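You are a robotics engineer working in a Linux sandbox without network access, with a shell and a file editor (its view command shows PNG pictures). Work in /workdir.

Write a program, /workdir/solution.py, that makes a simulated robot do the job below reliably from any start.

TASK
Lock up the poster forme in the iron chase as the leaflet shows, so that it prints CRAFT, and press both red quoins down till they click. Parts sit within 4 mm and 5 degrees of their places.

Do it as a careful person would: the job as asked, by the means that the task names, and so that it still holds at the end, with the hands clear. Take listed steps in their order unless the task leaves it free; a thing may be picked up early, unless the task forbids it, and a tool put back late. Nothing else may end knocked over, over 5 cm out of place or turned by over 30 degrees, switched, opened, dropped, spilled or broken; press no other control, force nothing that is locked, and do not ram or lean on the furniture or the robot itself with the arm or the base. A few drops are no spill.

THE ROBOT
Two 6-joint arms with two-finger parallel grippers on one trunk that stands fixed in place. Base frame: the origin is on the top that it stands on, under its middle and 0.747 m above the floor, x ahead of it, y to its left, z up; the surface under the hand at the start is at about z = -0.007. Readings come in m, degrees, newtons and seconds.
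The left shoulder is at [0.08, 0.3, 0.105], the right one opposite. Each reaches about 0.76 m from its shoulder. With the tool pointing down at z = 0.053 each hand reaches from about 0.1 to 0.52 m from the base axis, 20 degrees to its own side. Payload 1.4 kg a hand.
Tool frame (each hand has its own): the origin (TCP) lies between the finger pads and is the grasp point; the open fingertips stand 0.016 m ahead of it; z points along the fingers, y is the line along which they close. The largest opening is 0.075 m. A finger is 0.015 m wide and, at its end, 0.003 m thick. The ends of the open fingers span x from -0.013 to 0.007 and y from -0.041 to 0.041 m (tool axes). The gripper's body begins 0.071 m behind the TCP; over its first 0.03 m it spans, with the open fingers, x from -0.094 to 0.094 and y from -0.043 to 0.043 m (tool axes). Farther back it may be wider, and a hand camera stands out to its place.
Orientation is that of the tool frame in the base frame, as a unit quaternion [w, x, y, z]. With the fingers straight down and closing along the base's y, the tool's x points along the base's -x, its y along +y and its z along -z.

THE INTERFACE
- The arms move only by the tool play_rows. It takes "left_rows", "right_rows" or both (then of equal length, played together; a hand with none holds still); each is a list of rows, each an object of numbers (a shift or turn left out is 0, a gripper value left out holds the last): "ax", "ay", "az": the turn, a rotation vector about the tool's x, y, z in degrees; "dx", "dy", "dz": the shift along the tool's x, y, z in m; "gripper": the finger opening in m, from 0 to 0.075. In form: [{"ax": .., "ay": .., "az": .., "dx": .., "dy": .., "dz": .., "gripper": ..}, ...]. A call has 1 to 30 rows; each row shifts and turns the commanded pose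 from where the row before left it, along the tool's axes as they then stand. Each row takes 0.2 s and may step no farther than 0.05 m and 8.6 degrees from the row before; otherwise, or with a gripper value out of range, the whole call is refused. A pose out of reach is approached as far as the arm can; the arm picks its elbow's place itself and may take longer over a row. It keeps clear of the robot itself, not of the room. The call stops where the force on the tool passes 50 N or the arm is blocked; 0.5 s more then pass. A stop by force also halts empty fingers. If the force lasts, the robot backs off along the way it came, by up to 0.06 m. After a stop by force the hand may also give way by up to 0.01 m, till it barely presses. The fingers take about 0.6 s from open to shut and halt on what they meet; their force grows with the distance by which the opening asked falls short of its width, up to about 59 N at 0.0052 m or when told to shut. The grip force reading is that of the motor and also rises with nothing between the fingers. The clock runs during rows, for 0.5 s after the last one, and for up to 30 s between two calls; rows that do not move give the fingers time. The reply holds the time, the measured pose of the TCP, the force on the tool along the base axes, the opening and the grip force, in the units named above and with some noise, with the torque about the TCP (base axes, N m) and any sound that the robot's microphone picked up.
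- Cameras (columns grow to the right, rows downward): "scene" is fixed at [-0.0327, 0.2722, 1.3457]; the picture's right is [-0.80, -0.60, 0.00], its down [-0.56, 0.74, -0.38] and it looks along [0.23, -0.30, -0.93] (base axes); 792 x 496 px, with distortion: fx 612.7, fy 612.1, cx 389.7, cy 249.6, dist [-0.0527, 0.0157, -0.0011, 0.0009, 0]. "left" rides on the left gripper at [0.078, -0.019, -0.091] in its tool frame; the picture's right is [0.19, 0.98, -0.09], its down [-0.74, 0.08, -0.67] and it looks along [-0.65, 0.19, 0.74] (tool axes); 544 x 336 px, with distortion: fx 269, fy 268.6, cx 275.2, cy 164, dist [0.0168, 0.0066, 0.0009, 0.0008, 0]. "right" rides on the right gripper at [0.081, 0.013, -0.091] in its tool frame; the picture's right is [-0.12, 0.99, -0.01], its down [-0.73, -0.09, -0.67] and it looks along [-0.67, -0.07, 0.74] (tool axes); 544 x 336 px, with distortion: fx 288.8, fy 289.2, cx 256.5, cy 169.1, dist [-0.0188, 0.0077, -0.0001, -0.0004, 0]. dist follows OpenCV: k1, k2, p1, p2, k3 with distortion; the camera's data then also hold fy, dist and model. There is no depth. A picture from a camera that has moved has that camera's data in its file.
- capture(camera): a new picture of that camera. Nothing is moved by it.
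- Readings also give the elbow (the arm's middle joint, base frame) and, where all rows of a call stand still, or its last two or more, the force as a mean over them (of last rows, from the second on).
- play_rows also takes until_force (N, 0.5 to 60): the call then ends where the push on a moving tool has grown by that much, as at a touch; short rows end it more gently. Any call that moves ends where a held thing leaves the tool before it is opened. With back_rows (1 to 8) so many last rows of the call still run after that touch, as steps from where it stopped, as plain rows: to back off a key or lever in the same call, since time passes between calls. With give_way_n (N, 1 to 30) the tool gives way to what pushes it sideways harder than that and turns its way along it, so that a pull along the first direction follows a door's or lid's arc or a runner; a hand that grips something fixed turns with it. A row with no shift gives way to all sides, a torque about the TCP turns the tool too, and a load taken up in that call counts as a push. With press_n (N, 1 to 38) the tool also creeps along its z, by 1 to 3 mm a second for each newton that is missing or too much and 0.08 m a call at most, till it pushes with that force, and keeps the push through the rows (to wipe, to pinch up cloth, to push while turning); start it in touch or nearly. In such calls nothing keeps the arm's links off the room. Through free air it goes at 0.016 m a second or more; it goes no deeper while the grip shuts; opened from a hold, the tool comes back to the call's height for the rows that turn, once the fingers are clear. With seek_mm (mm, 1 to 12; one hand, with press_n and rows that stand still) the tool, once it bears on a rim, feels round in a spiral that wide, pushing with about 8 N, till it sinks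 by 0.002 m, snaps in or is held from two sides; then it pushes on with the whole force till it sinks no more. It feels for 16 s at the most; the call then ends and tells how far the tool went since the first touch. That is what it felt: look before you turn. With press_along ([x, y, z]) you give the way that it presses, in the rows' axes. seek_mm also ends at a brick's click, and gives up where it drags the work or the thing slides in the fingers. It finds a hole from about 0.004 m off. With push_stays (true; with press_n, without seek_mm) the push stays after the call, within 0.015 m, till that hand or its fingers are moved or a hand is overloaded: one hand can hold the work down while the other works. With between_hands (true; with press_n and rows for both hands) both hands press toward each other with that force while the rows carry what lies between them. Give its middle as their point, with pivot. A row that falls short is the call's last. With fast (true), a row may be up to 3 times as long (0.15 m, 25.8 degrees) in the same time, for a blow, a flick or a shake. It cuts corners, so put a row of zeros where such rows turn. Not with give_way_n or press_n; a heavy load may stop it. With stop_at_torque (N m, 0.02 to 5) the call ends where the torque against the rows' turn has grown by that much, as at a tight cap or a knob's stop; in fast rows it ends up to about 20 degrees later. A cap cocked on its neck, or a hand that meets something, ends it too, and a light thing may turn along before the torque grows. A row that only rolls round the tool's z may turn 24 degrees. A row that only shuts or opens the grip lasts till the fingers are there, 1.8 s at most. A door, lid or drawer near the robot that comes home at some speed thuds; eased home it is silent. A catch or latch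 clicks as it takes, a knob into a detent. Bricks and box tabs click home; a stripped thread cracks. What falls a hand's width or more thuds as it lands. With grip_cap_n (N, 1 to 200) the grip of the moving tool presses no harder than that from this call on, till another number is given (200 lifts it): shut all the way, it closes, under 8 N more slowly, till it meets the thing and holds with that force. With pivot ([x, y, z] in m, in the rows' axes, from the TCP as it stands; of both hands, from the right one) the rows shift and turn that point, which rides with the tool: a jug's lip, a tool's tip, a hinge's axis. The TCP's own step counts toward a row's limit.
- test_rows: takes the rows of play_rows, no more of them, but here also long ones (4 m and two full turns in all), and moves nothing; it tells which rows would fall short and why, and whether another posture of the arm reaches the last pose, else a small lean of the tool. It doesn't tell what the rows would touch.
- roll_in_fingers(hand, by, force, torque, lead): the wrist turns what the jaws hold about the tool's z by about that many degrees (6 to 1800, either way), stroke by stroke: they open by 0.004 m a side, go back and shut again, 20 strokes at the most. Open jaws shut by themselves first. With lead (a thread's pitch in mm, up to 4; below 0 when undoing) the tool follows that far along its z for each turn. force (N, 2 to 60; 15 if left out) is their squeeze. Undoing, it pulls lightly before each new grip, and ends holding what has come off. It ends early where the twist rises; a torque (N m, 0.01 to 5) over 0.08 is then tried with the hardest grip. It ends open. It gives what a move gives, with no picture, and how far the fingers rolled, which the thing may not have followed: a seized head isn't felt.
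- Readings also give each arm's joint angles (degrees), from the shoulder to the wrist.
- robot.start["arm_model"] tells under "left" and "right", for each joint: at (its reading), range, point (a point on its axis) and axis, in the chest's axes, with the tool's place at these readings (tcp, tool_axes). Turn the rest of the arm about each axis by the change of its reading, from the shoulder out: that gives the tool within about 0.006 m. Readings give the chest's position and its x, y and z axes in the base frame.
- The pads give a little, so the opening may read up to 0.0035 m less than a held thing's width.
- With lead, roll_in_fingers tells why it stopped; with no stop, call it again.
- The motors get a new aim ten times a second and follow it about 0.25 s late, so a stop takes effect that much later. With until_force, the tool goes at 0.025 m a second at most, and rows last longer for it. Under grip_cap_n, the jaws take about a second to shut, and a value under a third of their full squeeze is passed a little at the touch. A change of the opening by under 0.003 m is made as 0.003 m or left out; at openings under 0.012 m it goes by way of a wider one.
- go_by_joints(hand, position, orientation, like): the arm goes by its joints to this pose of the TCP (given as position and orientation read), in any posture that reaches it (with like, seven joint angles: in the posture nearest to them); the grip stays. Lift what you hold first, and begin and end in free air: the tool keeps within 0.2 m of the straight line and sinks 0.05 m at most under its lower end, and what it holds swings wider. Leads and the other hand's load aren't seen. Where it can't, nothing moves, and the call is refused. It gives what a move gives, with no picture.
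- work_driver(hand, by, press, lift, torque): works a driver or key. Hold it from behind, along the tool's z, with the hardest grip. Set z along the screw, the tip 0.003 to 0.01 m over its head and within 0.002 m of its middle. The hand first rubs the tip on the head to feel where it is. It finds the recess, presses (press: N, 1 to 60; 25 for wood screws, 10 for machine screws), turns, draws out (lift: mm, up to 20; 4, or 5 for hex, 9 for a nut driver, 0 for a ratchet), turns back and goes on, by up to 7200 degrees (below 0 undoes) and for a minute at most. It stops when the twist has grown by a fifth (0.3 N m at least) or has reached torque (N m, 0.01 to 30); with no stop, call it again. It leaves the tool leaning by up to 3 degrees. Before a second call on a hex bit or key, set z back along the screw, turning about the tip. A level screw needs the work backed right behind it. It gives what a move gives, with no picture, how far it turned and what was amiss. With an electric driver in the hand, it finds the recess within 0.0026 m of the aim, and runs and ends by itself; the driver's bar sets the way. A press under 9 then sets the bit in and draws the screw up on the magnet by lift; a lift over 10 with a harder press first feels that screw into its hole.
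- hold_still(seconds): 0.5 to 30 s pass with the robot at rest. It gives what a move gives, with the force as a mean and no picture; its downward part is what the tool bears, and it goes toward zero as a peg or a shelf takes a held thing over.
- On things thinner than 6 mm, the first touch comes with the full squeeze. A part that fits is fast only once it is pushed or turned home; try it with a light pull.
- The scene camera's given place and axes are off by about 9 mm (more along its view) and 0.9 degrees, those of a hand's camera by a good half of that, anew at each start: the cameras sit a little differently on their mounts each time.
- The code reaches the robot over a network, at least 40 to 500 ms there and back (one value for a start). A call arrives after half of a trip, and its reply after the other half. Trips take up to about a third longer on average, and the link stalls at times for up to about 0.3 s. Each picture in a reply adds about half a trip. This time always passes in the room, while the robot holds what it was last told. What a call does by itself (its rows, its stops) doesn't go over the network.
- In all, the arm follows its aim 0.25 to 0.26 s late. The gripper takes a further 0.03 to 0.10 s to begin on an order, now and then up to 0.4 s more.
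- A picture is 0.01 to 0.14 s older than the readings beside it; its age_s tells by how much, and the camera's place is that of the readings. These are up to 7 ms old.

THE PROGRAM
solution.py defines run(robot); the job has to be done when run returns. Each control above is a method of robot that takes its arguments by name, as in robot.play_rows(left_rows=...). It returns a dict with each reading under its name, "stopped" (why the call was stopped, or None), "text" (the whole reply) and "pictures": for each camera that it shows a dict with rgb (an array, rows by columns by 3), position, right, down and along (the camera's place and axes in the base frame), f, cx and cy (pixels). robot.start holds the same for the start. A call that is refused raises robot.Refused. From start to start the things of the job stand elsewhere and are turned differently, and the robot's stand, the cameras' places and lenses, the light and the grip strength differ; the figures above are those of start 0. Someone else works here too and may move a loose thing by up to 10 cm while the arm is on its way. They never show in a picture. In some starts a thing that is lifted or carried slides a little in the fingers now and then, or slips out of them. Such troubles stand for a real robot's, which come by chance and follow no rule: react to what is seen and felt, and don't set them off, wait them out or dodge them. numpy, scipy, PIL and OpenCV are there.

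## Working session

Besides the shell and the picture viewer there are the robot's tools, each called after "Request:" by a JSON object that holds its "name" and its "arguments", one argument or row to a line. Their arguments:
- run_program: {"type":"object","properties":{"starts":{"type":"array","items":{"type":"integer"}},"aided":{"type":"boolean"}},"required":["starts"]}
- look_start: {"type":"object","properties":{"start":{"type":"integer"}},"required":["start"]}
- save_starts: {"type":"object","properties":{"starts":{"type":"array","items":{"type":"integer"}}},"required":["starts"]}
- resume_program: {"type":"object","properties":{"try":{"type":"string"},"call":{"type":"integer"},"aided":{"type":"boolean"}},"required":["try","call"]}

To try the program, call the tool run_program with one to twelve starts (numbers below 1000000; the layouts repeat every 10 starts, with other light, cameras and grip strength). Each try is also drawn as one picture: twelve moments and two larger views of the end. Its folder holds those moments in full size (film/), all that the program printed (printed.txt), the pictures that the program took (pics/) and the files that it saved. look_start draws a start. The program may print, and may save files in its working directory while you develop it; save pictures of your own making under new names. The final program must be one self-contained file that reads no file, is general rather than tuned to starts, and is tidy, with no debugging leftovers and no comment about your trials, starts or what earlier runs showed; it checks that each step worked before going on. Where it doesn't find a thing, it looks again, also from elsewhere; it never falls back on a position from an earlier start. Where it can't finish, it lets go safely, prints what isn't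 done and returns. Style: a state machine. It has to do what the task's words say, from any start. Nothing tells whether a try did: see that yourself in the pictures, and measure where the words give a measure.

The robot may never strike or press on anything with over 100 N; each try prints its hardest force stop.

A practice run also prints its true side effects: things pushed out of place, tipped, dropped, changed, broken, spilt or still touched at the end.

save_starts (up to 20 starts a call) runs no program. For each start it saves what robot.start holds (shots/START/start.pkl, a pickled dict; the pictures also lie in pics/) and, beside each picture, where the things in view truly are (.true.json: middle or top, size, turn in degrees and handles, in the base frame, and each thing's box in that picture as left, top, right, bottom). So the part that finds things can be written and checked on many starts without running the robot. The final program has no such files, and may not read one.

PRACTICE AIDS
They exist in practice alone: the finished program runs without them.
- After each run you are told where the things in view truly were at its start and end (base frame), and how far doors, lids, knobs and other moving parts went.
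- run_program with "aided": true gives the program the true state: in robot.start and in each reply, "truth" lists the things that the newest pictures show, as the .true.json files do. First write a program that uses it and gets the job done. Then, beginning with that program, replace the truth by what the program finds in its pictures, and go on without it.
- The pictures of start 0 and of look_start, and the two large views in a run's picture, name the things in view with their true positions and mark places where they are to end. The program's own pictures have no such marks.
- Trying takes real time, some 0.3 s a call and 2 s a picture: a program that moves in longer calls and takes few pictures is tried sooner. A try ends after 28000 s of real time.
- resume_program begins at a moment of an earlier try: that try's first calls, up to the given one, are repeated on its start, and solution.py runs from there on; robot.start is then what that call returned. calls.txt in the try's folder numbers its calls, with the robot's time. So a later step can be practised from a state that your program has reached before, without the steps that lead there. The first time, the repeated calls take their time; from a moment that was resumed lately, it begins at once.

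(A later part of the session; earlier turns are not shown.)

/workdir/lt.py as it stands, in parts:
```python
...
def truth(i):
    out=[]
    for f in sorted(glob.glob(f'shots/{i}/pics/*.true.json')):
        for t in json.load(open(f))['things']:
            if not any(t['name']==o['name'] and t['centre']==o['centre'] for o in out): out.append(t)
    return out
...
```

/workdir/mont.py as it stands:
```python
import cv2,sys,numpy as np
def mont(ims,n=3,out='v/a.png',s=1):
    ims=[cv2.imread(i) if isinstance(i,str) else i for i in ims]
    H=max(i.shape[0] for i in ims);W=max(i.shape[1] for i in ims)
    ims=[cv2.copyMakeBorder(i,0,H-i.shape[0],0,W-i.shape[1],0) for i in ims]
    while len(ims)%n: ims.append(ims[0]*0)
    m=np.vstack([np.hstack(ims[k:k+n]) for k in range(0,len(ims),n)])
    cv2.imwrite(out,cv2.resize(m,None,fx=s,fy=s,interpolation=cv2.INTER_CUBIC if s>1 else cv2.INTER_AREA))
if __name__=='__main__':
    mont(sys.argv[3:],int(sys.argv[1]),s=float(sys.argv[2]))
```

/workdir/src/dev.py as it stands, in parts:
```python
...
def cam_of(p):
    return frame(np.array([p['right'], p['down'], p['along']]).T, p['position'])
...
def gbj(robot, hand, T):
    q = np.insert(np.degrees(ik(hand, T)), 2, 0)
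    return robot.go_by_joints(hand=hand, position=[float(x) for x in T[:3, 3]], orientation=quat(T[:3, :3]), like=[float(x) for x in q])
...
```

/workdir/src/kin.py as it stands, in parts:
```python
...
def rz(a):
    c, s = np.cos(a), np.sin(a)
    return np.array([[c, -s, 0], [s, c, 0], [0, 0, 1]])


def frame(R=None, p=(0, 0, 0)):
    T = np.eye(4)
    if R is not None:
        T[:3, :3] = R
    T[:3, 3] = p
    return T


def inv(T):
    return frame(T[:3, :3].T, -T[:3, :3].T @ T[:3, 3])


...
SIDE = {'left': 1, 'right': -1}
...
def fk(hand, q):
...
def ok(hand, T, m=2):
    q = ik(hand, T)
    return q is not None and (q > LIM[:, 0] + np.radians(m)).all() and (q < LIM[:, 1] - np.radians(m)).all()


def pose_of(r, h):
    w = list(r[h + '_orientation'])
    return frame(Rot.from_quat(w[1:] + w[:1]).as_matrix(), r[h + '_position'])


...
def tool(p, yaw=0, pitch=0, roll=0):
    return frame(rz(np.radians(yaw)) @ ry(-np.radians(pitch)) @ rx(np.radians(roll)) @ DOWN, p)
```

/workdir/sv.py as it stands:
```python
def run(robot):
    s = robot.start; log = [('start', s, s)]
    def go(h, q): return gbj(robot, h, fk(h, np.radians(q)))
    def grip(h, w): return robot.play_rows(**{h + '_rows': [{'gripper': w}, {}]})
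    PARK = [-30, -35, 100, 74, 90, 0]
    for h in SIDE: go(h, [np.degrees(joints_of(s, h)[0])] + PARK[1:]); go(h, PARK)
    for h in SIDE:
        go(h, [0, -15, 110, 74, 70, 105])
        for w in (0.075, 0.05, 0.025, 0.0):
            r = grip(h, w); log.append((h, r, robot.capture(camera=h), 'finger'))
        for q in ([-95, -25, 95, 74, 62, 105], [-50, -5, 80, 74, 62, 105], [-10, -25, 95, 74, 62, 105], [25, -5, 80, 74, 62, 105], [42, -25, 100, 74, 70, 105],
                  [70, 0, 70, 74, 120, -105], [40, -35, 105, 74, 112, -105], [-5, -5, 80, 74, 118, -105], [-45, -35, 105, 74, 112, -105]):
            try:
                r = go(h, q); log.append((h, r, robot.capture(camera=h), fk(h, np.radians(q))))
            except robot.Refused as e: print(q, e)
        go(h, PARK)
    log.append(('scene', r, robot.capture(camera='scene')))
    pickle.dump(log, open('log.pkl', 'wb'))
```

Request:
{"name": "run_program", "arguments": {
  "starts": [20,21,2,23,24,5,26,27,28,29],
  "aided": true
}}

```text
start 20: the program ran to its end; ended at 55 s after 61 calls; force stops 0; side effects: none; picture: runs/007_start20/film.png
truly, at the start (base frame, m): iron chase middle [0.3, -0.091, 0.001], turned -86.0 degrees; wooden t letter middle [0.451, 0.082, 0.005], turned 70.0 degrees; wooden f letter middle [0.058, 0.151, 0.005], turned 25.0 degrees; wooden a letter middle [0.255, 0.108, 0.005], turned -56.0 degrees; wooden r letter middle [0.424, -0.132, 0.005], turned -162.0 degrees; wooden c letter middle [0.31, 0.162, 0.005], turned 84.0 degrees; wooden arrow block middle [0.269, -0.256, 0.005], turned -7.0 degrees; long furniture strip middle [0.289, -0.348, 0.001], turned 4.0 degrees; short furniture strip middle [0.426, -0.423, 0.001], turned -120.0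 degrees; long wedge quoin middle [0.153, -0.009, 0.004], turned 70.0 degrees; short wedge quoin middle [0.153, 0.115, 0.004], turned -31.0 degrees; wooden k letter middle [0.387, 0.303, 0.005], turned -68.0 degrees; wooden e letter middle [0.36, 0.231, 0.006], turned -111.0 degrees; cardboard core middle [0.327, -0.574, 0.126], turned 11.0 degrees; tub middle [0.644, -0.452, 0.057], turned -110.0 degrees; poster forme leaflet middle [0.622, -0.086, 0.126], turned -92.0 degrees
truly, at the end (base frame, m): iron chase middle [0.3, -0.091, 0.001], turned -86.0 degrees; wooden t letter middle [0.451, 0.082, 0.005], turned 70.0 degrees; wooden f letter middle [0.058, 0.151, 0.005], turned 25.0 degrees; wooden a letter middle [0.255, 0.108, 0.005], turned -56.0 degrees; wooden r letter middle [0.424, -0.132, 0.005], turned -162.0 degrees; wooden c letter middle [0.31, 0.162, 0.005], turned 84.0 degrees; wooden arrow block middle [0.269, -0.256, 0.005], turned -7.0 degrees; long furniture strip middle [0.136, -0.465, 0.001], turned -53.0 degrees; long furniture strip middle [0.289, -0.348, 0.001], turned 4.0 degrees; short furniture strip middle [0.426, -0.423, 0.001], turned -120.0 degrees; long wedge quoin middle [0.153, -0.009, 0.004], turned 70.0 degrees; short wedge quoin middle [0.153, 0.115, 0.004], turned -31.0 degrees; cardboard core middle [0.327, -0.574, 0.126], turned 11.0 degrees; wooden e letter middle [0.36, 0.231, 0.006], turned -111.0 degrees; chemical bottle middle [0.457, -0.616, 0.1], turned -164.0 degrees

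start 21: the program ran to its end; ended at 49 s after 61 calls; force stops 0; side effects: none; picture: runs/007_start21/film.png
truly, at the start (base frame, m): iron chase middle [0.287, -0.169, -0.002], turned -89.0 degrees; wooden t letter middle [0.243, 0.064, 0.001], turned 113.0 degrees; wooden f letter middle [0.094, -0.105, 0.001], turned -145.0 degrees; wooden a letter middle [0.126, 0.041, 0.001], turned 82.0 degrees; wooden r letter middle [0.116, 0.17, 0.001], turned 23.0 degrees; wooden c letter middle [0.379, 0.021, 0.001], turned 177.0 degrees; wooden arrow block middle [0.327, -0.317, 0.001], turned 179.0 degrees; long furniture strip middle [0.127, -0.58, -0.002], turned 19.0 degrees; long furniture strip middle [0.285, -0.407, -0.002], turned 7.0 degrees; short furniture strip middle [0.318, -0.476, -0.002], turned 0.0 degrees; long wedge quoin middle [0.169, -0.364, 0.001], turned 82.0 degrees; short wedge quoin middle [0.046, 0.089, 0.001], turned 31.0 degrees; wooden k letter middle [0.413, 0.161, 0.001], turned -120.0 degrees; wooden e letter middle [0.32, 0.128, 0.002], turned -102.0 degrees; poster forme leaflet middle [0.576, -0.119, 0.123], turned -86.0 degrees; developer tank middle [0.352, -0.71, 0.055], turned -4.0 degrees
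truly, at the end (base frame, m): iron chase middle [0.287, -0.169, -0.002], turned -89.0 degrees; wooden t letter middle [0.243, 0.064, 0.001], turned 113.0 degrees; wooden f letter middle [0.094, -0.105, 0.001], turned -145.0 degrees; wooden c letter middle [0.379, 0.021, 0.001], turned 177.0 degrees; wooden arrow block middle [0.327, -0.317, 0.001], turned 179.0 degrees; long furniture strip middle [0.127, -0.58, -0.002], turned 19.0 degrees; long furniture strip middle [0.285, -0.407, -0.002], turned 7.0 degrees; short furniture strip middle [0.318, -0.476, -0.002], turned 0.0 degrees; long wedge quoin middle [0.169, -0.364, 0.001], turned 82.0 degrees; short wedge quoin middle [0.046, 0.089, 0.001], turned 31.0 degrees; wooden e letter middle [0.32, 0.128, 0.002], turned -102.0 degrees; wooden k letter middle [0.413, 0.161, 0.001], turned -120.0 degrees; developer tank middle [0.352, -0.71, 0.055], turned -4.0 degrees; cardboard core middle [0.018, -0.739, 0.135], turned 144.0 degrees

start 2: the program ran to its end; ended at 63 s after 61 calls; force stops 0; side effects: none; picture: runs/007_start2/film.png
truly, at the start (base frame, m): iron chase middle [0.3, 0.137, 0.002], turned -112.0 degrees; wooden t letter middle [0.453, 0.539, 0.006], turned -85.0 degrees; wooden f letter middle [0.382, 0.321, 0.006], turned 103.0 degrees; wooden a letter middle [0.175, 0.228, 0.006], turned -117.0 degrees; wooden r letter middle [0.115, 0.158, 0.006], turned -51.0 degrees; wooden c letter middle [0.274, 0.4, 0.006], turned 36.0 degrees; wooden arrow block middle [0.337, -0.05, 0.006], turned -11.0 degrees; long furniture strip middle [0.335, -0.122, 0.002], turned 11.0 degrees; long furniture strip middle [0.151, -0.042, 0.002], turned 80.0 degrees; short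 furniture strip middle [0.236, -0.291, 0.002], turned -101.0 degrees; long wedge quoin middle [0.445, 0.094, 0.005], turned -59.0 degrees; short wedge quoin middle [0.279, 0.326, 0.005], turned 73.0 degrees; wooden k letter middle [0.426, 0.39, 0.005], turned -114.0 degrees; wooden e letter middle [0.351, 0.42, 0.008], turned 63.0 degrees; poster forme leaflet middle [0.606, 0.005, 0.127], turned -98.0 degrees
truly, at the end (base frame, m): iron chase middle [0.3, 0.137, 0.002], turned -112.0 degrees; wooden t letter middle [0.453, 0.539, 0.006], turned -85.0 degrees; wooden f letter middle [0.382, 0.321, 0.006], turned 103.0 degrees; wooden a letter middle [0.175, 0.228, 0.006], turned -117.0 degrees; wooden r letter middle [0.115, 0.158, 0.006], turned -51.0 degrees; wooden c letter middle [0.274, 0.4, 0.006], turned 36.0 degrees; long furniture strip middle [0.335, -0.122, 0.002], turned 11.0 degrees; short furniture strip middle [0.236, -0.291, 0.002], turned -101.0 degrees; long wedge quoin middle [0.445, 0.094, 0.005], turned -59.0 degrees; short wedge quoin middle [0.279, 0.326, 0.005], turned 73.0 degrees; wooden e letter middle [0.351, 0.42, 0.008], turned 63.0 degrees; wooden k letter middle [0.426, 0.39, 0.005], turned -114.0 degrees

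start 23: the program ran to its end; ended at 46 s after 61 calls; force stops 0; side effects: none; picture: runs/007_start23/film.png
truly, at the start (base frame, m): iron chase middle [0.292, 0.066, -0.001], turned -81.0 degrees; wooden t letter middle [0.156, 0.286, 0.003], turned 36.0 degrees; wooden f letter middle [0.312, 0.245, 0.003], turned -47.0 degrees; wooden a letter middle [0.189, 0.454, 0.003], turned 9.0 degrees; wooden r letter middle [0.323, 0.315, 0.003], turned -85.0 degrees; wooden c letter middle [0.078, 0.158, 0.003], turned -165.0 degrees; wooden arrow block middle [0.376, -0.067, 0.003], turned 5.0 degrees; long furniture strip middle [0.389, -0.148, -0.001], turned 8.0 degrees; long furniture strip middle [0.198, -0.177, -0.001], turned -13.0 degrees; short furniture strip middle [0.466, -0.281, -0.001], turned 35.0 degrees; long wedge quoin middle [0.457, 0.163, 0.002], turned -103.0 degrees; short wedge quoin middle [0.219, 0.299, 0.002], turned 0.0 degrees; cardboard core middle [0.528, -0.419, 0.137], turned -123.0 degrees; wooden k letter middle [0.44, 0.431, 0.003], turned -108.0 degrees; wooden e letter middle [0.285, 0.411, 0.018], turned -122.0 degrees; poster forme leaflet middle [0.618, 0.136, 0.124], turned -96.0 degrees
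truly, at the end (base frame, m): iron chase middle [0.292, 0.066, -0.001], turned -81.0 degrees; wooden t letter middle [0.156, 0.286, 0.003], turned 36.0 degrees; wooden f letter middle [0.312, 0.245, 0.003], turned -47.0 degrees; wooden a letter middle [0.189, 0.454, 0.003], turned 9.0 degrees; wooden r letter middle [0.323, 0.315, 0.003], turned -85.0 degrees; wooden c letter middle [0.078, 0.158, 0.003], turned -165.0 degrees; wooden arrow block middle [0.376, -0.067, 0.003], turned 5.0 degrees; long furniture strip middle [0.389, -0.148, -0.001], turned 8.0 degrees; long furniture strip middle [0.198, -0.177, -0.001], turned -13.0 degrees; short furniture strip middle [0.466, -0.281, -0.001], turned 35.0 degrees; long wedge quoin middle [0.457, 0.163, 0.002], turned -103.0 degrees; short wedge quoin middle [0.219, 0.299, 0.002], turned 0.0 degrees; wooden e letter middle [0.285, 0.411, 0.018], turned -122.0 degrees; tub middle [0.271, 0.601, 0.056], turned -173.0 degrees; cardboard core middle [0.528, -0.419, 0.137], turned -123.0 degrees; wooden k letter middle [0.44, 0.431, 0.003], turned -108.0 degrees

start 24: the program ran to its end; ended at 50 s after 61 calls; force stops 0; side effects: none; picture: runs/007_start24/film.png
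truly, at the start (base frame, m): iron chase middle [0.32, 0.145, 0.001], turned -78.0 degrees; wooden t letter middle [0.163, 0.259, 0.005], turned -166.0 degrees; wooden f letter middle [0.122, 0.532, 0.005], turned 31.0 degrees; wooden a letter middle [0.282, 0.405, 0.005], turned -112.0 degrees; wooden r letter middle [0.455, 0.304, 0.005], turned 161.0 degrees; wooden c letter middle [0.303, 0.337, 0.005], turned 32.0 degrees; wooden arrow block middle [0.486, -0.089, 0.005], turned -77.0 degrees; long furniture strip middle [0.234, -0.022, 0.001], turned 167.0 degrees; long furniture strip middle [0.301, -0.093, 0.001], turned 164.0 degrees; short furniture strip middle [0.149, -0.175, 0.001], turned 117.0 degrees; long wedge quoin middle [0.475, 0.171, 0.004], turned 114.0 degrees; short wedge quoin middle [0.36, 0.602, 0.004], turned -120.0 degrees; wooden k letter middle [0.477, 0.442, 0.012], turned 121.0 degrees; wooden e letter middle [0.315, 0.5, 0.006], turned -59.0 degrees; oil can middle [0.662, -0.313, 0.087], turned -139.0 degrees; poster forme leaflet middle [0.634, 0.136, 0.126], turned -94.0 degrees
truly, at the end (base frame, m): iron chase middle [0.32, 0.145, 0.001], turned -78.0 degrees; wooden t letter middle [0.163, 0.259, 0.005], turned -166.0 degrees; wooden f letter middle [0.122, 0.532, 0.005], turned 31.0 degrees; wooden a letter middle [0.282, 0.405, 0.005], turned -112.0 degrees; wooden r letter middle [0.455, 0.304, 0.005], turned 161.0 degrees; wooden c letter middle [0.303, 0.337, 0.005], turned 32.0 degrees; wooden arrow block middle [0.486, -0.089, 0.005], turned -77.0 degrees; long furniture strip middle [0.234, -0.022, 0.001], turned 167.0 degrees; short furniture strip middle [0.149, -0.175, 0.001], turned 117.0 degrees; long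 wedge quoin middle [0.475, 0.171, 0.004], turned 114.0 degrees; short wedge quoin middle [0.36, 0.602, 0.004], turned -120.0 degrees; wooden e letter middle [0.315, 0.5, 0.006], turned -59.0 degrees; cardboard core middle [0.006, 0.647, 0.139], turned -43.0 degrees; wooden k letter middle [0.477, 0.442, 0.012], turned 121.0 degrees

start 5: the program ran to its end; ended at 47 s after 61 calls; force stops 0; side effects: none; picture: runs/007_start5/film.png
truly, at the start (base frame, m): iron chase middle [0.292, -0.171, 0.001], turned -93.0 degrees; wooden t letter middle [0.52, -0.033, 0.005], turned -86.0 degrees; wooden f letter middle [0.369, 0.055, 0.005], turned 30.0 degrees; wooden a letter middle [0.199, 0.158, 0.005], turned 86.0 degrees; wooden r letter middle [0.296, 0.237, 0.005], turned -166.0 degrees; wooden c letter middle [0.189, 0.046, 0.005], turned -31.0 degrees; wooden arrow block middle [0.345, -0.363, 0.005], turned 8.0 degrees; long furniture strip middle [0.141, -0.179, 0.001], turned 82.0 degrees; long furniture strip middle [0.326, -0.501, 0.001], turned -121.0 degrees; short furniture strip middle [0.105, -0.52, 0.001], turned -75.0 degrees; long wedge quoin middle [0.419, -0.193, 0.004], turned -94.0 degrees; short wedge quoin middle [0.434, -0.037, 0.004], turned -174.0 degrees; poster forme leaflet middle [0.567, -0.31, 0.126], turned -95.0 degrees; wooden e letter middle [0.334, 0.117, 0.006], turned -58.0 degrees; wooden k letter middle [0.468, 0.099, 0.005], turned -144.0 degrees; developer tank middle [0.677, 0.073, 0.058], turned 129.0 degrees
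truly, at the end (base frame, m): iron chase middle [0.292, -0.171, 0.001], turned -93.0 degrees; wooden t letter middle [0.52, -0.033, 0.005], turned -86.0 degrees; wooden f letter middle [0.369, 0.055, 0.005], turned 30.0 degrees; wooden a letter middle [0.199, 0.158, 0.005], turned 86.0 degrees; wooden r letter middle [0.296, 0.237, 0.005], turned -166.0 degrees; wooden c letter middle [0.189, 0.046, 0.005], turned -31.0 degrees; wooden arrow block middle [0.345, -0.363, 0.005], turned 8.0 degrees; long furniture strip middle [0.141, -0.179, 0.001], turned 82.0 degrees; long furniture strip middle [0.326, -0.501, 0.001], turned -121.0 degrees; short furniture strip middle [0.105, -0.52, 0.001], turned -75.0 degrees; long wedge quoin middle [0.419, -0.193, 0.004], turned -94.0 degrees; short wedge quoin middle [0.434, -0.037, 0.004], turned -174.0 degrees; poster forme leaflet middle [0.567, -0.31, 0.126], turned -95.0 degrees; wooden e letter middle [0.334, 0.117, 0.006], turned -58.0 degrees

start 26: the program ran to its end; ended at 51 s after 61 calls; force stops 0; side effects: none; picture: runs/007_start26/film.png
truly, at the start (base frame, m): iron chase middle [0.304, -0.168, -0.002], turned -81.0 degrees; wooden t letter middle [0.167, 0.001, 0.002], turned 108.0 degrees; wooden f letter middle [0.181, -0.248, 0.002], turned -140.0 degrees; wooden a letter middle [0.309, 0.213, 0.002], turned 146.0 degrees; wooden r letter middle [0.103, 0.097, 0.002], turned 76.0 degrees; wooden c letter middle [0.466, 0.121, 0.002], turned 36.0 degrees; wooden arrow block middle [0.218, -0.41, 0.002], turned -155.0 degrees; long furniture strip middle [0.335, -0.502, -0.002], turned 6.0 degrees; long furniture strip middle [0.259, -0.462, -0.002], turned 12.0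 degrees; short furniture strip middle [0.347, -0.608, -0.002], turned -139.0 degrees; long wedge quoin middle [0.094, -0.143, 0.001], turned 72.0 degrees; short wedge quoin middle [0.201, 0.069, 0.001], turned -71.0 degrees; wooden k letter middle [0.392, 0.101, 0.002], turned -53.0 degrees; wooden e letter middle [0.246, 0.153, 0.002], turned -61.0 degrees
truly, at the end (base frame, m): iron chase middle [0.304, -0.168, -0.002], turned -81.0 degrees; wooden t letter middle [0.167, 0.001, 0.002], turned 108.0 degrees; wooden f letter middle [0.181, -0.248, 0.002], turned -140.0 degrees; wooden a letter middle [0.309, 0.213, 0.002], turned 146.0 degrees; long furniture strip middle [0.335, -0.502, -0.002], turned 6.0 degrees; long furniture strip middle [0.259, -0.462, -0.002], turned 12.0 degrees; short furniture strip middle [0.347, -0.608, -0.002], turned -139.0 degrees; short wedge quoin middle [0.201, 0.069, 0.001], turned -71.0 degrees; wooden e letter middle [0.246, 0.153, 0.002], turned -61.0 degrees; poster forme leaflet middle [0.557, -0.274, 0.123], turned -92.0 degrees; wooden k letter middle [0.392, 0.101, 0.002], turned -53.0 degrees

start 27: the program ran to its end; ended at 68 s after 61 calls; force stops 0; side effects: none; picture: runs/007_start27/film.png
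truly, at the start (base frame, m): iron chase middle [0.326, 0.219, 0.003], turned -97.0 degrees; wooden t letter middle [0.163, 0.467, 0.007], turned -104.0 degrees; wooden f letter middle [0.336, 0.432, 0.007], turned -177.0 degrees; wooden a letter middle [0.162, 0.241, 0.007], turned 20.0 degrees; wooden r letter middle [0.192, 0.371, 0.007], turned -161.0 degrees; wooden c letter middle [0.377, 0.619, 0.007], turned -109.0 degrees; wooden arrow block middle [0.305, 0.074, 0.007], turned -8.0 degrees; long furniture strip middle [0.264, -0.008, 0.003], turned 17.0 degrees; long furniture strip middle [0.463, 0.333, 0.003], turned -68.0 degrees; short furniture strip middle [0.366, -0.184, 0.003], turned 146.0 degrees; long wedge quoin middle [0.38, -0.066, 0.006], turned -62.0 degrees; short wedge quoin middle [0.19, 0.135, 0.006], turned 59.0 degrees; tub middle [0.566, -0.279, 0.06], turned -160.0 degrees; wooden k letter middle [0.463, 0.491, 0.015], turned 115.0 degrees; poster forme leaflet middle [0.612, 0.166, 0.128], turned -96.0 degrees; wooden e letter middle [0.308, 0.515, 0.006], turned -50.0 degrees
truly, at the end (base frame, m): iron chase middle [0.326, 0.219, 0.003], turned -97.0 degrees; wooden t letter middle [0.163, 0.467, 0.007], turned -104.0 degrees; wooden f letter middle [0.336, 0.432, 0.007], turned -177.0 degrees; wooden a letter middle [0.162, 0.241, 0.007], turned 20.0 degrees; wooden r letter middle [0.192, 0.371, 0.007], turned -161.0 degrees; wooden c letter middle [0.377, 0.619, 0.007], turned -109.0 degrees; wooden arrow block middle [0.305, 0.074, 0.007], turned -8.0 degrees; long furniture strip middle [0.264, -0.008, 0.003], turned 17.0 degrees; long furniture strip middle [0.463, 0.333, 0.003], turned -68.0 degrees; short furniture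 strip middle [0.366, -0.184, 0.003], turned 146.0 degrees; long wedge quoin middle [0.38, -0.066, 0.006], turned -62.0 degrees; short wedge quoin middle [0.19, 0.135, 0.006], turned 59.0 degrees; wooden e letter middle [0.308, 0.515, 0.006], turned -50.0 degrees; wooden k letter middle [0.463, 0.491, 0.015], turned 115.0 degrees; cardboard core middle [0.31, 0.74, 0.141], turned -172.0 degrees; tub middle [0.566, -0.279, 0.06], turned -160.0 degrees

start 28: the program ran to its end; ended at 52 s after 61 calls; force stops 0; side effects: none; picture: runs/007_start28/film.png
truly, at the start (base frame, m): 
truly, at the end (base frame, m):

start 29: the program ran to its end; ended at 46 s after 61 calls; force stops 0; side effects: none; picture: runs/007_start29/film.png
truly, at the start (base frame, m): iron chase middle [0.23, 0.178, 0.003], turned -78.0 degrees; wooden t letter middle [0.284, 0.481, 0.007], turned 37.0 degrees; wooden f letter middle [0.39, 0.325, 0.007], turned -104.0 degrees; wooden a letter middle [0.445, 0.267, 0.007], turned -28.0 degrees; wooden r letter middle [0.369, 0.153, 0.007], turned 97.0 degrees; wooden arrow block middle [0.349, -0.03, 0.007], turned -41.0 degrees; long furniture strip middle [0.127, -0.036, 0.003], turned -159.0 degrees; long furniture strip middle [0.337, -0.133, 0.003], turned -71.0 degrees; short furniture strip middle [0.201, -0.159, 0.003], turned 43.0 degrees; long wedge quoin middle [0.292, 0.363, 0.006], turned -139.0 degrees; short wedge quoin middle [0.377, 0.518, 0.006], turned -143.0 degrees; wooden k letter middle [0.441, 0.408, 0.007], turned -88.0 degrees; wooden e letter middle [0.355, 0.457, 0.007], turned -109.0 degrees; oil can middle [0.602, 0.469, 0.089], turned 42.0 degrees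; poster forme leaflet middle [0.607, 0.033, 0.128], turned -93.0 degrees; developer tank middle [0.088, 0.614, 0.061], turned 125.0 degrees
truly, at the end (base frame, m): iron chase middle [0.23, 0.178, 0.003], turned -78.0 degrees; wooden t letter middle [0.284, 0.481, 0.007], turned 37.0 degrees; wooden f letter middle [0.39, 0.325, 0.007], turned -104.0 degrees; wooden a letter middle [0.445, 0.267, 0.007], turned -28.0 degrees; wooden r letter middle [0.369, 0.153, 0.007], turned 97.0 degrees; wooden c letter middle [0.139, 0.412, 0.007], turned -2.0 degrees; long furniture strip middle [0.337, -0.133, 0.003], turned -71.0 degrees; short furniture strip middle [0.201, -0.159, 0.003], turned 43.0 degrees; long wedge quoin middle [0.292, 0.363, 0.006], turned -139.0 degrees; short wedge quoin middle [0.377, 0.518, 0.006], turned -143.0 degrees; wooden e letter middle [0.355, 0.457, 0.007], turned -109.0 degrees; wooden k letter middle [0.441, 0.408, 0.007], turned -88.0 degrees; developer tank middle [0.088, 0.614, 0.061], turned 125.0 degrees
```

```bash
cd /workdir; cat runs/007*/printed.txt; python3 mont.py 5 0.66 $(ls runs/007_start2/pics/*left.png | tail -n +2) $(ls runs/007_start2/pics/*right.png | tail -n 7)
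```

```text
(no output)
```

View /workdir/v/a.png

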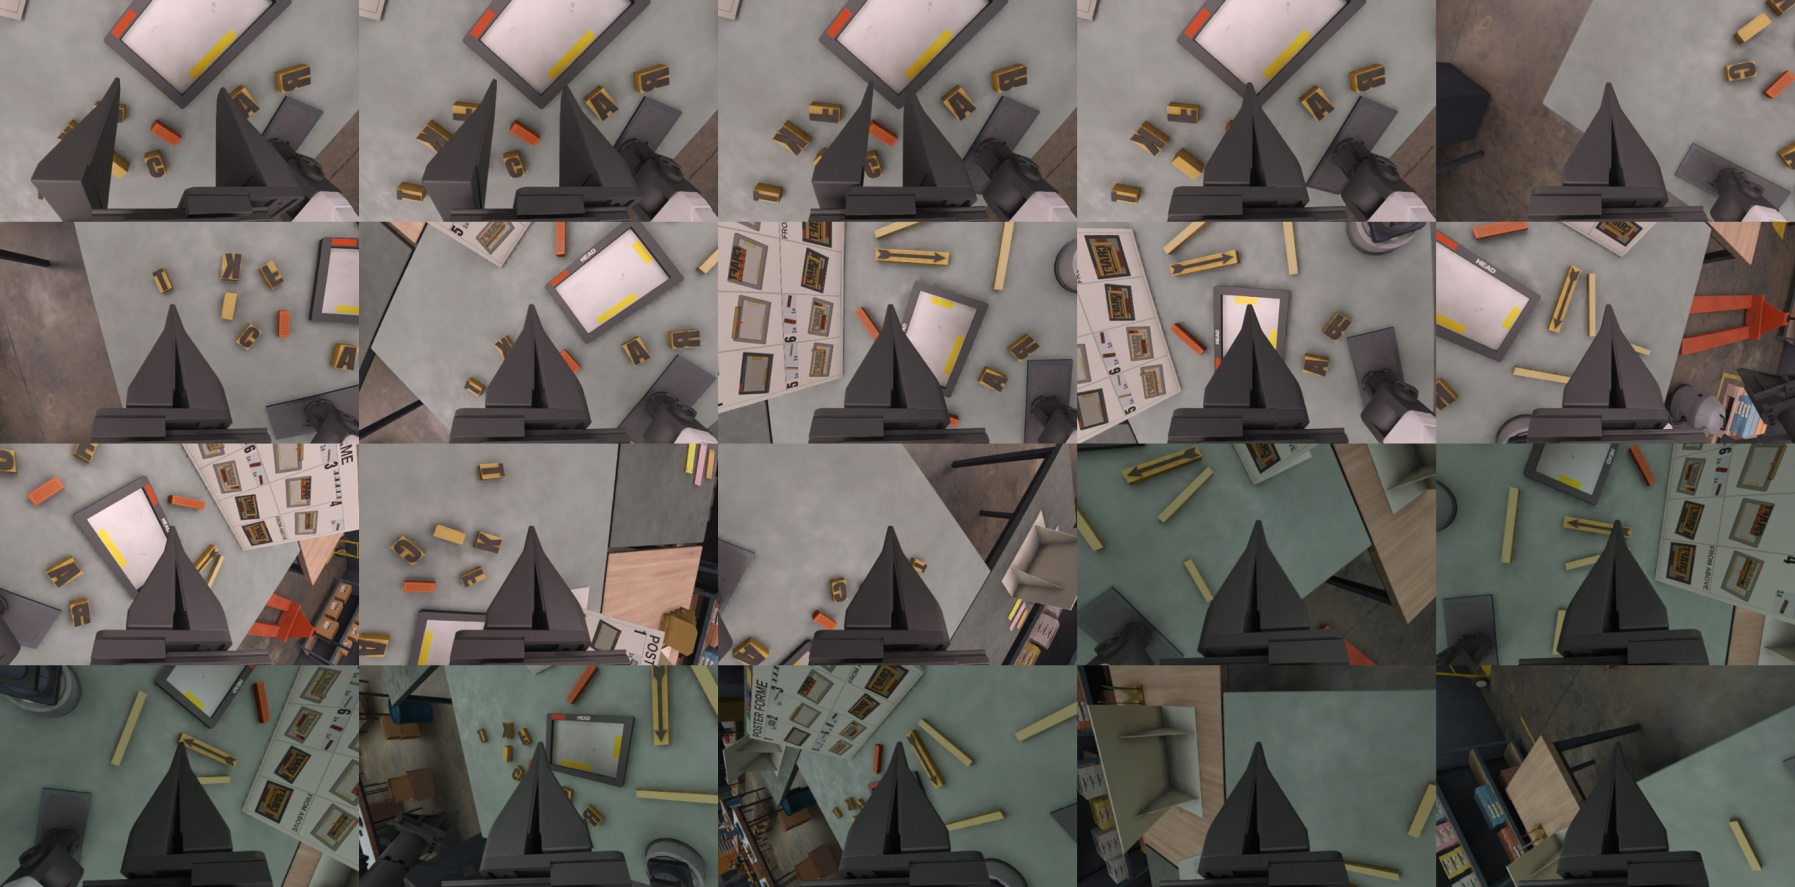

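```bash
cd /workdir
cat src/kin.py src/dev.py > solution.py; cat >> solution.py <<'E'
def run(robot):
    s = robot.start; log = [('start', s, s)]
    def grip(h, w): return robot.play_rows(**{h + '_rows': [{'gripper': w}, {}]})
    def snap(h, T, tag):
        try:
            r = gbj(robot, h, T); r = robot.hold_still(seconds=0.5); log.append((h, r, robot.capture(camera=h), tag))
        except robot.Refused as e: print(e)
    X = {h: inv(pose_of(s, h)) @ cam_of(s['pictures'][h]) for h in SIDE}
    grip('left', 0)
    for yaw in (0, -90, 60):
        gbj(robot, 'left', tool((0.3, 0.15, 0.075), yaw))
        snap('right', tool((0.3, 0.09, 0.125), 90, 45), 'side')
    gbj(robot, 'right', tool((0.3, -0.3, 0.12)))
    grip('left', 0.075)
    rng = np.random.default_rng(0)
    for h in SIDE:
      for t in s['truth']:
        if not any(k in t['name'] for k in ('wooden', 'quoin')) or t['centre'][1] * SIDE[h] < 0: continue
        c = np.array(t['centre']); n = 0
        for k in range(300):
            yaw = rng.uniform(-180, 180); p = rng.uniform(-30, 0)
            if 'quoin' in t['name']: yaw = t['yaw'] + 90 * ('short' in t['name']) + 180 * (k % 2) + rng.uniform(-8, 8); p = rng.uniform(10, 25)
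            T = tool(c + (0, 0, 0.075 if 'arrow' in t['name'] else 0.045), yaw, p)
            if ok(h, T, 13):
                snap(h, frame(None, (0, 0, 0.0)) @ T, t['name']) if n else (gbj(robot, h, frame(None, (0, 0, 0.02)) @ T), snap(h, T, t['name']))
                n += 1
                if n == (2 if 'quoin' in t['name'] else 5): break
      gbj(robot, h, tool((0.3, 0.3 * SIDE[h], 0.12)))
    pickle.dump(log, open('log.pkl', 'wb'))
E
```

```text
(no output)
```

Request:
{"name": "run_program", "arguments": {
  "starts": [15],
  "aided": true
}}

```text
start 15: the program ran to its end; ended at 130 s after 144 calls; force stops 0; side effects: none; picture: runs/008_start15/film.png
truly, at the start (base frame, m): iron chase middle [0.292, -0.171, 0.001], turned -93.0 degrees; wooden t letter middle [0.52, -0.033, 0.005], turned -86.0 degrees; wooden f letter middle [0.369, 0.055, 0.005], turned 30.0 degrees; wooden a letter middle [0.199, 0.158, 0.005], turned 86.0 degrees; wooden r letter middle [0.296, 0.237, 0.005], turned -166.0 degrees; wooden c letter middle [0.189, 0.046, 0.005], turned -31.0 degrees; wooden arrow block middle [0.345, -0.363, 0.005], turned 8.0 degrees; long furniture strip middle [0.141, -0.179, 0.001], turned 82.0 degrees; long furniture strip middle [0.326, -0.501, 0.001], turned -121.0 degrees; short furniture strip middle [0.105, -0.52, 0.001], turned -75.0 degrees; long wedge quoin middle [0.419, -0.193, 0.004], turned -94.0 degrees; short wedge quoin middle [0.434, -0.037, 0.004], turned -174.0 degrees; poster forme leaflet middle [0.567, -0.31, 0.126], turned -95.0 degrees; wooden e letter middle [0.334, 0.117, 0.006], turned -58.0 degrees; wooden k letter middle [0.468, 0.099, 0.005], turned -144.0 degrees; developer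 tank middle [0.677, 0.073, 0.058], turned 129.0 degrees
truly, at the end (base frame, m): iron chase middle [0.292, -0.171, 0.001], turned -93.0 degrees; wooden t letter middle [0.52, -0.033, 0.005], turned -86.0 degrees; wooden f letter middle [0.369, 0.055, 0.005], turned 30.0 degrees; wooden a letter middle [0.201, 0.152, 0.005], turned 76.0 degrees; wooden r letter middle [0.216, 0.256, 0.005], turned -117.0 degrees; wooden c letter middle [0.189, 0.046, 0.005], turned -31.0 degrees; wooden arrow block middle [0.34, -0.366, 0.005], turned 5.0 degrees; long furniture strip middle [0.141, -0.179, 0.001], turned 82.0 degrees; long furniture strip middle [0.322, -0.499, 0.001], turned -124.0 degrees; short furniture strip middle [0.105, -0.52, 0.001], turned -75.0 degrees; long wedge quoin middle [0.419, -0.193, 0.004], turned -94.0 degrees; short wedge quoin middle [0.434, -0.037, 0.004], turned -174.0 degrees; wooden e letter middle [0.334, 0.117, 0.006], turned -58.0 degrees; wooden k letter middle [0.47, 0.079, 0.005], turned -159.0 degrees; poster forme leaflet middle [0.47, -0.677, 0.126], turned -38.0 degrees; developer tank middle [0.677, 0.073, 0.058], turned 129.0 degrees
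it found no way there; nothing moved
it found no way there; nothing moved
it found no way there; nothing moved
```

```bash
cd /workdir; cat > t6.py <<'E'
from an import *
log=pickle.load(open('runs/008_start15/log.pkl','rb'))
print([(i,e[3][:10]) for i,e in enumerate(log) if i])
im=lambda e:e[2]['pictures'][e[0]]['rgb'][::-1,::-1,::-1]
mont([im(e)[100:310,130:410] for e in log[1:] if e[3]=='side' or 'quoin' in e[3]]+[im(log[5])[100:310,130:410]],4,s=1.7)
E
python3 t6.py
```

```text
[(1, 'wooden f l'), (2, 'wooden f l'), (3, 'wooden f l'), (4, 'wooden f l'), (5, 'wooden f l'), (6, 'wooden a l'), (7, 'wooden a l'), (8, 'wooden a l'), (9, 'wooden a l'), (10, 'wooden a l'), (11, 'wooden r l'), (12, 'wooden r l'), (13, 'wooden r l'), (14, 'wooden r l'), (15, 'wooden r l'), (16, 'wooden c l'), (17, 'wooden c l'), (18, 'wooden c l'), (19, 'wooden c l'), (20, 'wooden c l'), (21, 'wooden e l'), (22, 'wooden e l'), (23, 'wooden e l'), (24, 'wooden e l'), (25, 'wooden e l'), (26, 'wooden k l'), (27, 'wooden k l'), (28, 'wooden k l'), (29, 'wooden k l'), (30, 'wooden k l'), (31, 'wooden t l'), (32, 'wooden t l'), (33, 'wooden arr'), (34, 'wooden arr'), (35, 'wooden arr'), (36, 'wooden arr'), (37, 'wooden arr'), (38, 'long wedge'), (39, 'long wedge'), (40, 'short wedg'), (41, 'short wedg')]
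```

View /workdir/v/a.png

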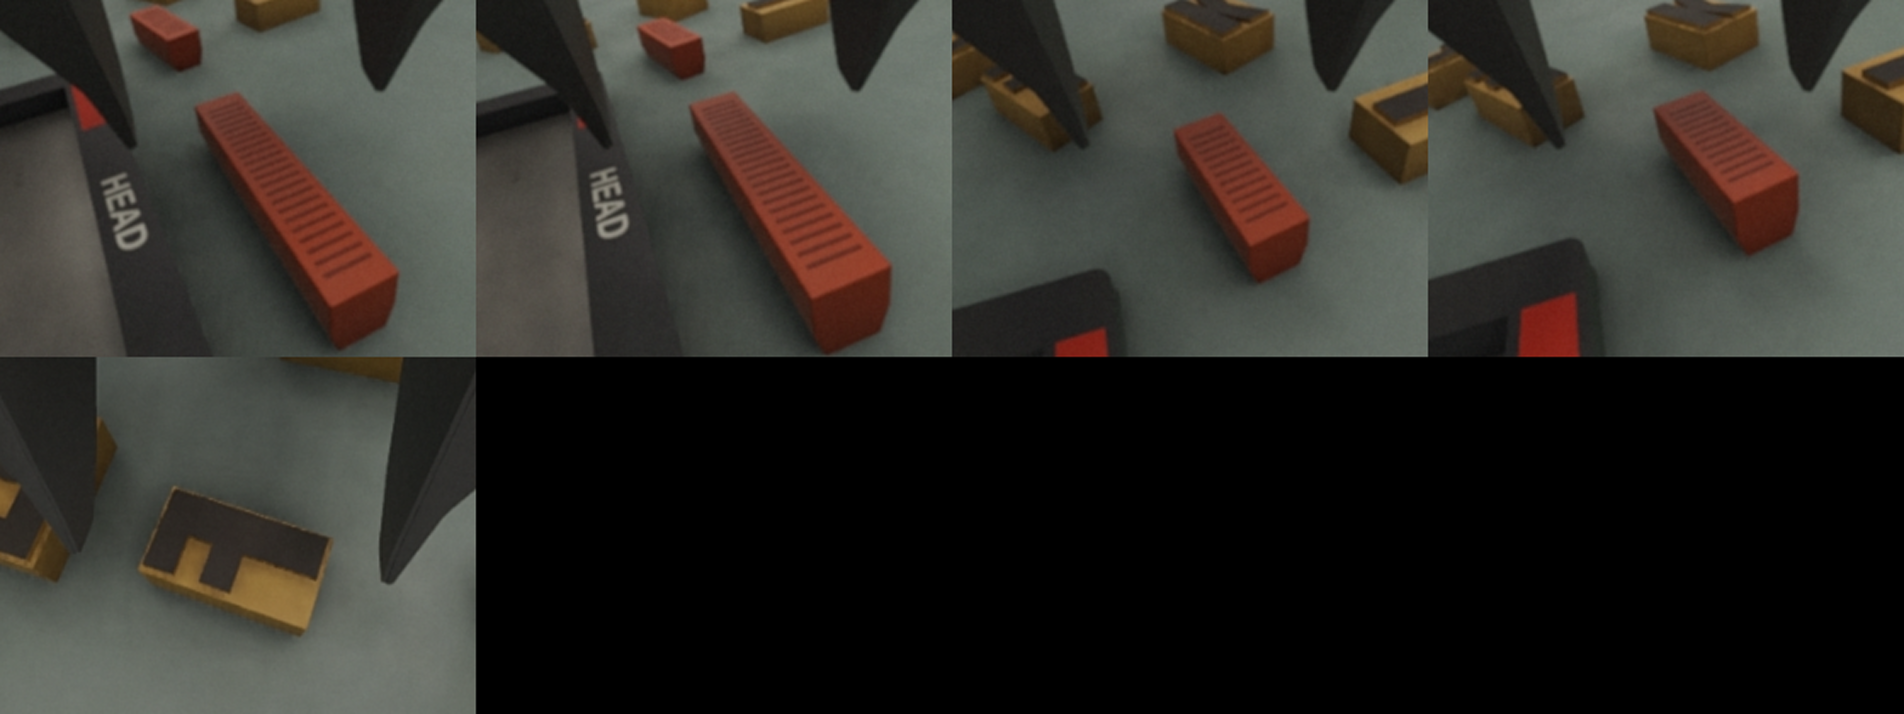

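View /workdir/runs/008_start15/film.png

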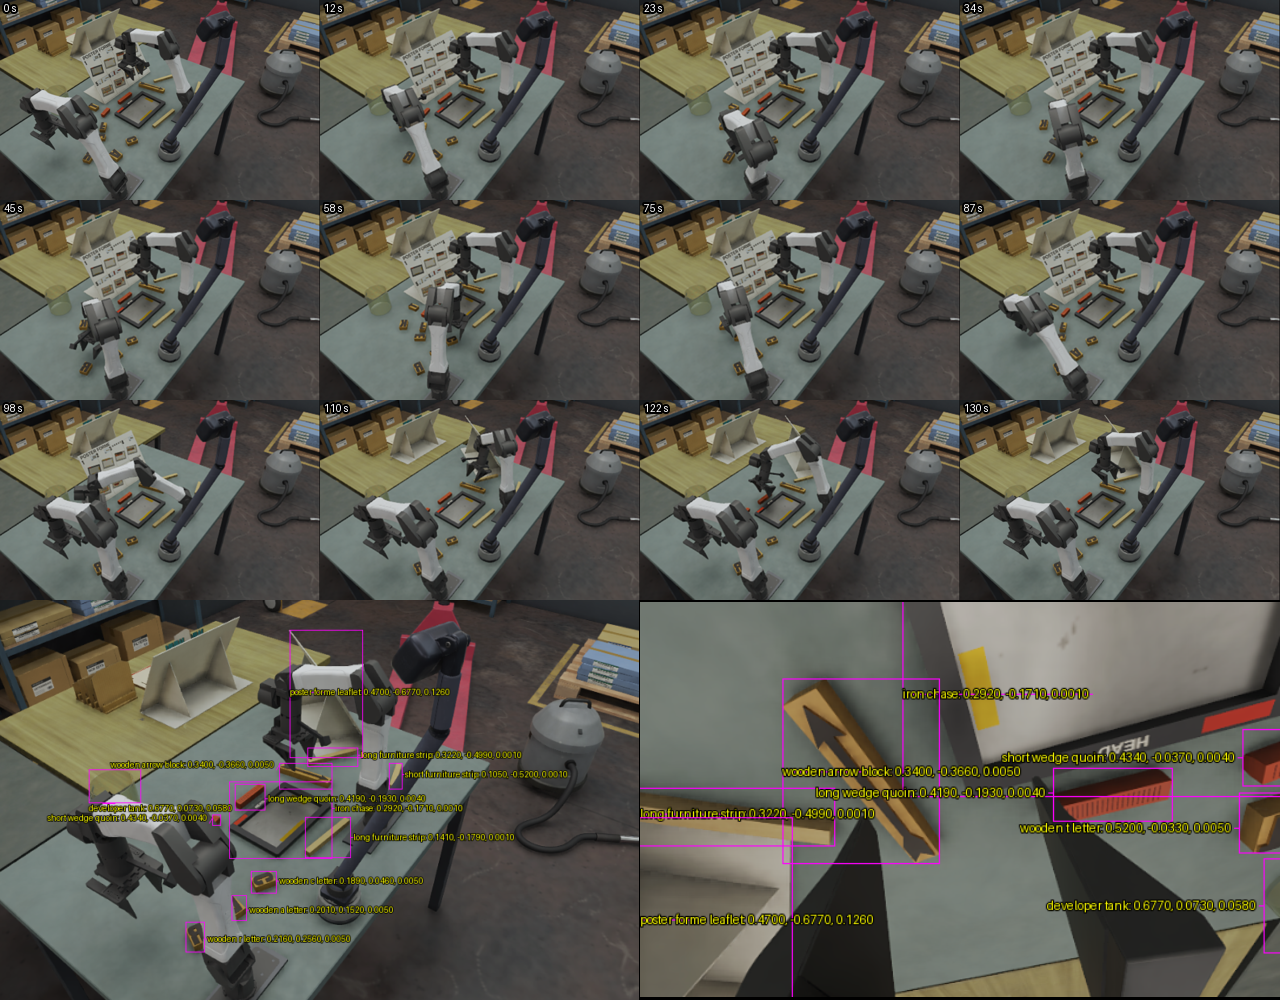

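```bash
cd /workdir; cat > t6.py <<'E'
from an import *
log=pickle.load(open('runs/008_start15/log.pkl','rb'))
last={}
for i,e in enumerate(log):
    for t in e[2]['truth']:
        if 'long f' in t['name']: continue
        if t['name'] in last and last[t['name']]!=t['centre']: print(i,e[1]['time'],e[3],e[1][e[0]+'_position'],t['name'],t['centre'])
        last[t['name']]=t['centre']
E
python3 t6.py; ls runs/008_start15/film
```

```text
8 30.4 wooden a letter [0.1977, 0.1591, 0.0485] wooden a letter [0.201, 0.152, 0.005]
11 39.0 wooden r letter [0.297, 0.2381, 0.0535] wooden r letter [0.264, 0.289, 0.005]
15 49.4 wooden r letter [0.296, 0.238, 0.049] wooden r letter [0.216, 0.256, 0.005]
29 91.2 wooden k letter [0.467, 0.0997, 0.0432] wooden k letter [0.47, 0.079, 0.005]
31 98.7 wooden t letter [0.5195, -0.0309, 0.0578] poster forme leaflet [0.575, -0.304, 0.126]
33 105.0 wooden arrow block [0.3447, -0.3639, 0.0815] wooden arrow block [0.34, -0.366, 0.005]
33 105.0 wooden arrow block [0.3447, -0.3639, 0.0815] poster forme leaflet [0.473, -0.677, 0.126]
35 111.0 wooden arrow block [0.3428, -0.3623, 0.0761] poster forme leaflet [0.47, -0.677, 0.126]
00_0s.png
01_12s.png
02_23s.png
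03_34s.png
04_45s.png
05_58s.png
06_75s.png
07_87s.png
08_98s.png
09_110s.png
10_122s.png
11_130s.png
```

```bash
cd /workdir
cat src/kin.py src/dev.py > solution.py; cat >> solution.py <<'E'
def run(robot):
    s = robot.start; log = [('start', s, s)]
    def grip(h, w): return robot.play_rows(**{h + '_rows': [{'gripper': w}, {}]})
    grip('left', 0); grip('right', 0)
    gbj(robot, 'left', tool((0.28, 0.25, 0.12), -60, 30))
    gbj(robot, 'right', tool((0.33, -0.1, 0.13), -60, 0))
    for spin in (0, 90, -90):
        for y, z in ((-0.02, 0.13), (0.0, 0.12), (0.0, 0.1), (0.01, 0.08)):
            try:
                gbj(robot, 'left', tool((0.29, y+0.1, z), -70, 60) @ frame(rz(np.radians(spin))))
                gbj(robot, 'left', tool((0.3, y-0.02, z), -70, 70) @ frame(rz(np.radians(spin))))
                r = robot.hold_still(seconds=0.5); log.append(('right', r, robot.capture(camera='right'), 'side')); break
            except robot.Refused as e: print(e)
    pickle.dump(log, open('log.pkl', 'wb'))
E
```

```text
(no output)
```

Request:
{"name": "run_program", "arguments": {
  "starts": [28],
  "aided": true
}}

```text
start 28: the program ran to its end; ended at 18 s after 18 calls; force stops 0; side effects: none; picture: runs/009_start28/film.png
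truly, at the start (base frame, m): 
truly, at the end (base frame, m): iron chase middle [0.26, 0.111, 0.002], turned 178.0 degrees; wooden t letter middle [0.447, 0.064, 0.006], turned -31.0 degrees; wooden f letter middle [0.362, 0.369, 0.006], turned -121.0 degrees; wooden a letter middle [0.441, 0.208, 0.006], turned 97.0 degrees; wooden r letter middle [0.248, 0.26, 0.006], turned -117.0 degrees; wooden c letter middle [0.173, 0.339, 0.006], turned 20.0 degrees; wooden arrow block middle [0.298, -0.037, 0.006], turned -2.0 degrees; long furniture strip middle [0.369, -0.126, 0.002], turned 158.0 degrees; long furniture strip middle [0.199, -0.11, 0.002], turned -11.0 degrees; short furniture strip middle [0.169, -0.219, 0.002], turned 33.0 degrees; long wedge quoin middle [0.263, 0.326, 0.005], turned 1.0 degrees; short wedge quoin middle [0.368, 0.254, 0.005], turned -175.0 degrees; tub middle [0.676, -0.236, 0.058], turned 5.0 degrees; poster forme leaflet middle [0.617, 0.185, 0.127], turned -86.0 degrees
it found no way there; nothing moved
```

```bash
cd /workdir; python3 mont.py 3 1.1 $(ls runs/009_start28/pics/*right.png | tail -n +2)
```

```text
(no output)
```

View /workdir/v/a.png

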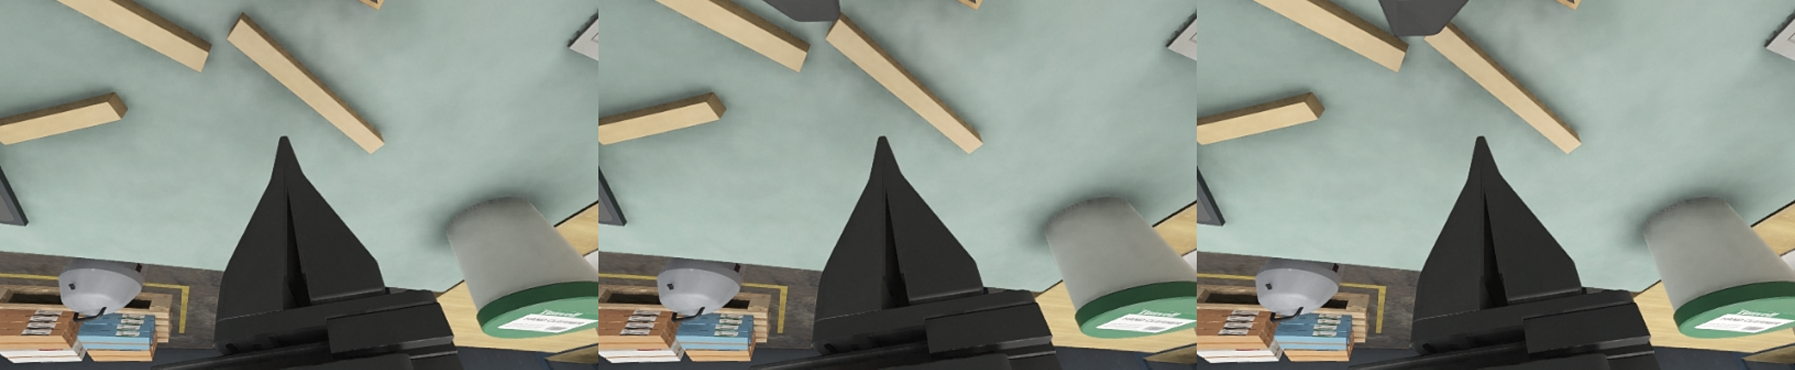

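```bash
cd /workdir
cat src/kin.py src/dev.py > solution.py; cat >> solution.py <<'E'
def run(robot):
    s = robot.start; log = [('start', s, s)]
    def grip(h, w): return robot.play_rows(**{h + '_rows': [{'gripper': w}, {}]})
    grip('left', 0); grip('right', 0)
    X = inv(pose_of(s, 'right')) @ cam_of(s['pictures']['right'])
    gbj(robot, 'left', tool((0.28, 0.25, 0.12), -60, 30))
    T = fk('right', np.radians([5, 5, 88, 75, 62, 80])); gbj(robot, 'right', T)
    for spin in (0, 90, -90):
        for d in (0.15, 0.17, 0.19, 0.21, 0.23):
            p = (T @ X @ [0, -0.3*d, d, 1])[:3]
            try:
                gbj(robot, 'left', tool(p + (-.03,0.06,0), -60, 80) @ frame(rz(np.radians(spin))))
                gbj(robot, 'left', tool(p, -60, 85) @ frame(rz(np.radians(spin))))
                r = robot.hold_still(seconds=0.5); log.append(('right', r, robot.capture(camera='right'), 'side')); print(d); break
            except robot.Refused as e: pass
    pickle.dump(log, open('log.pkl', 'wb'))
E
```

```text
(no output)
```

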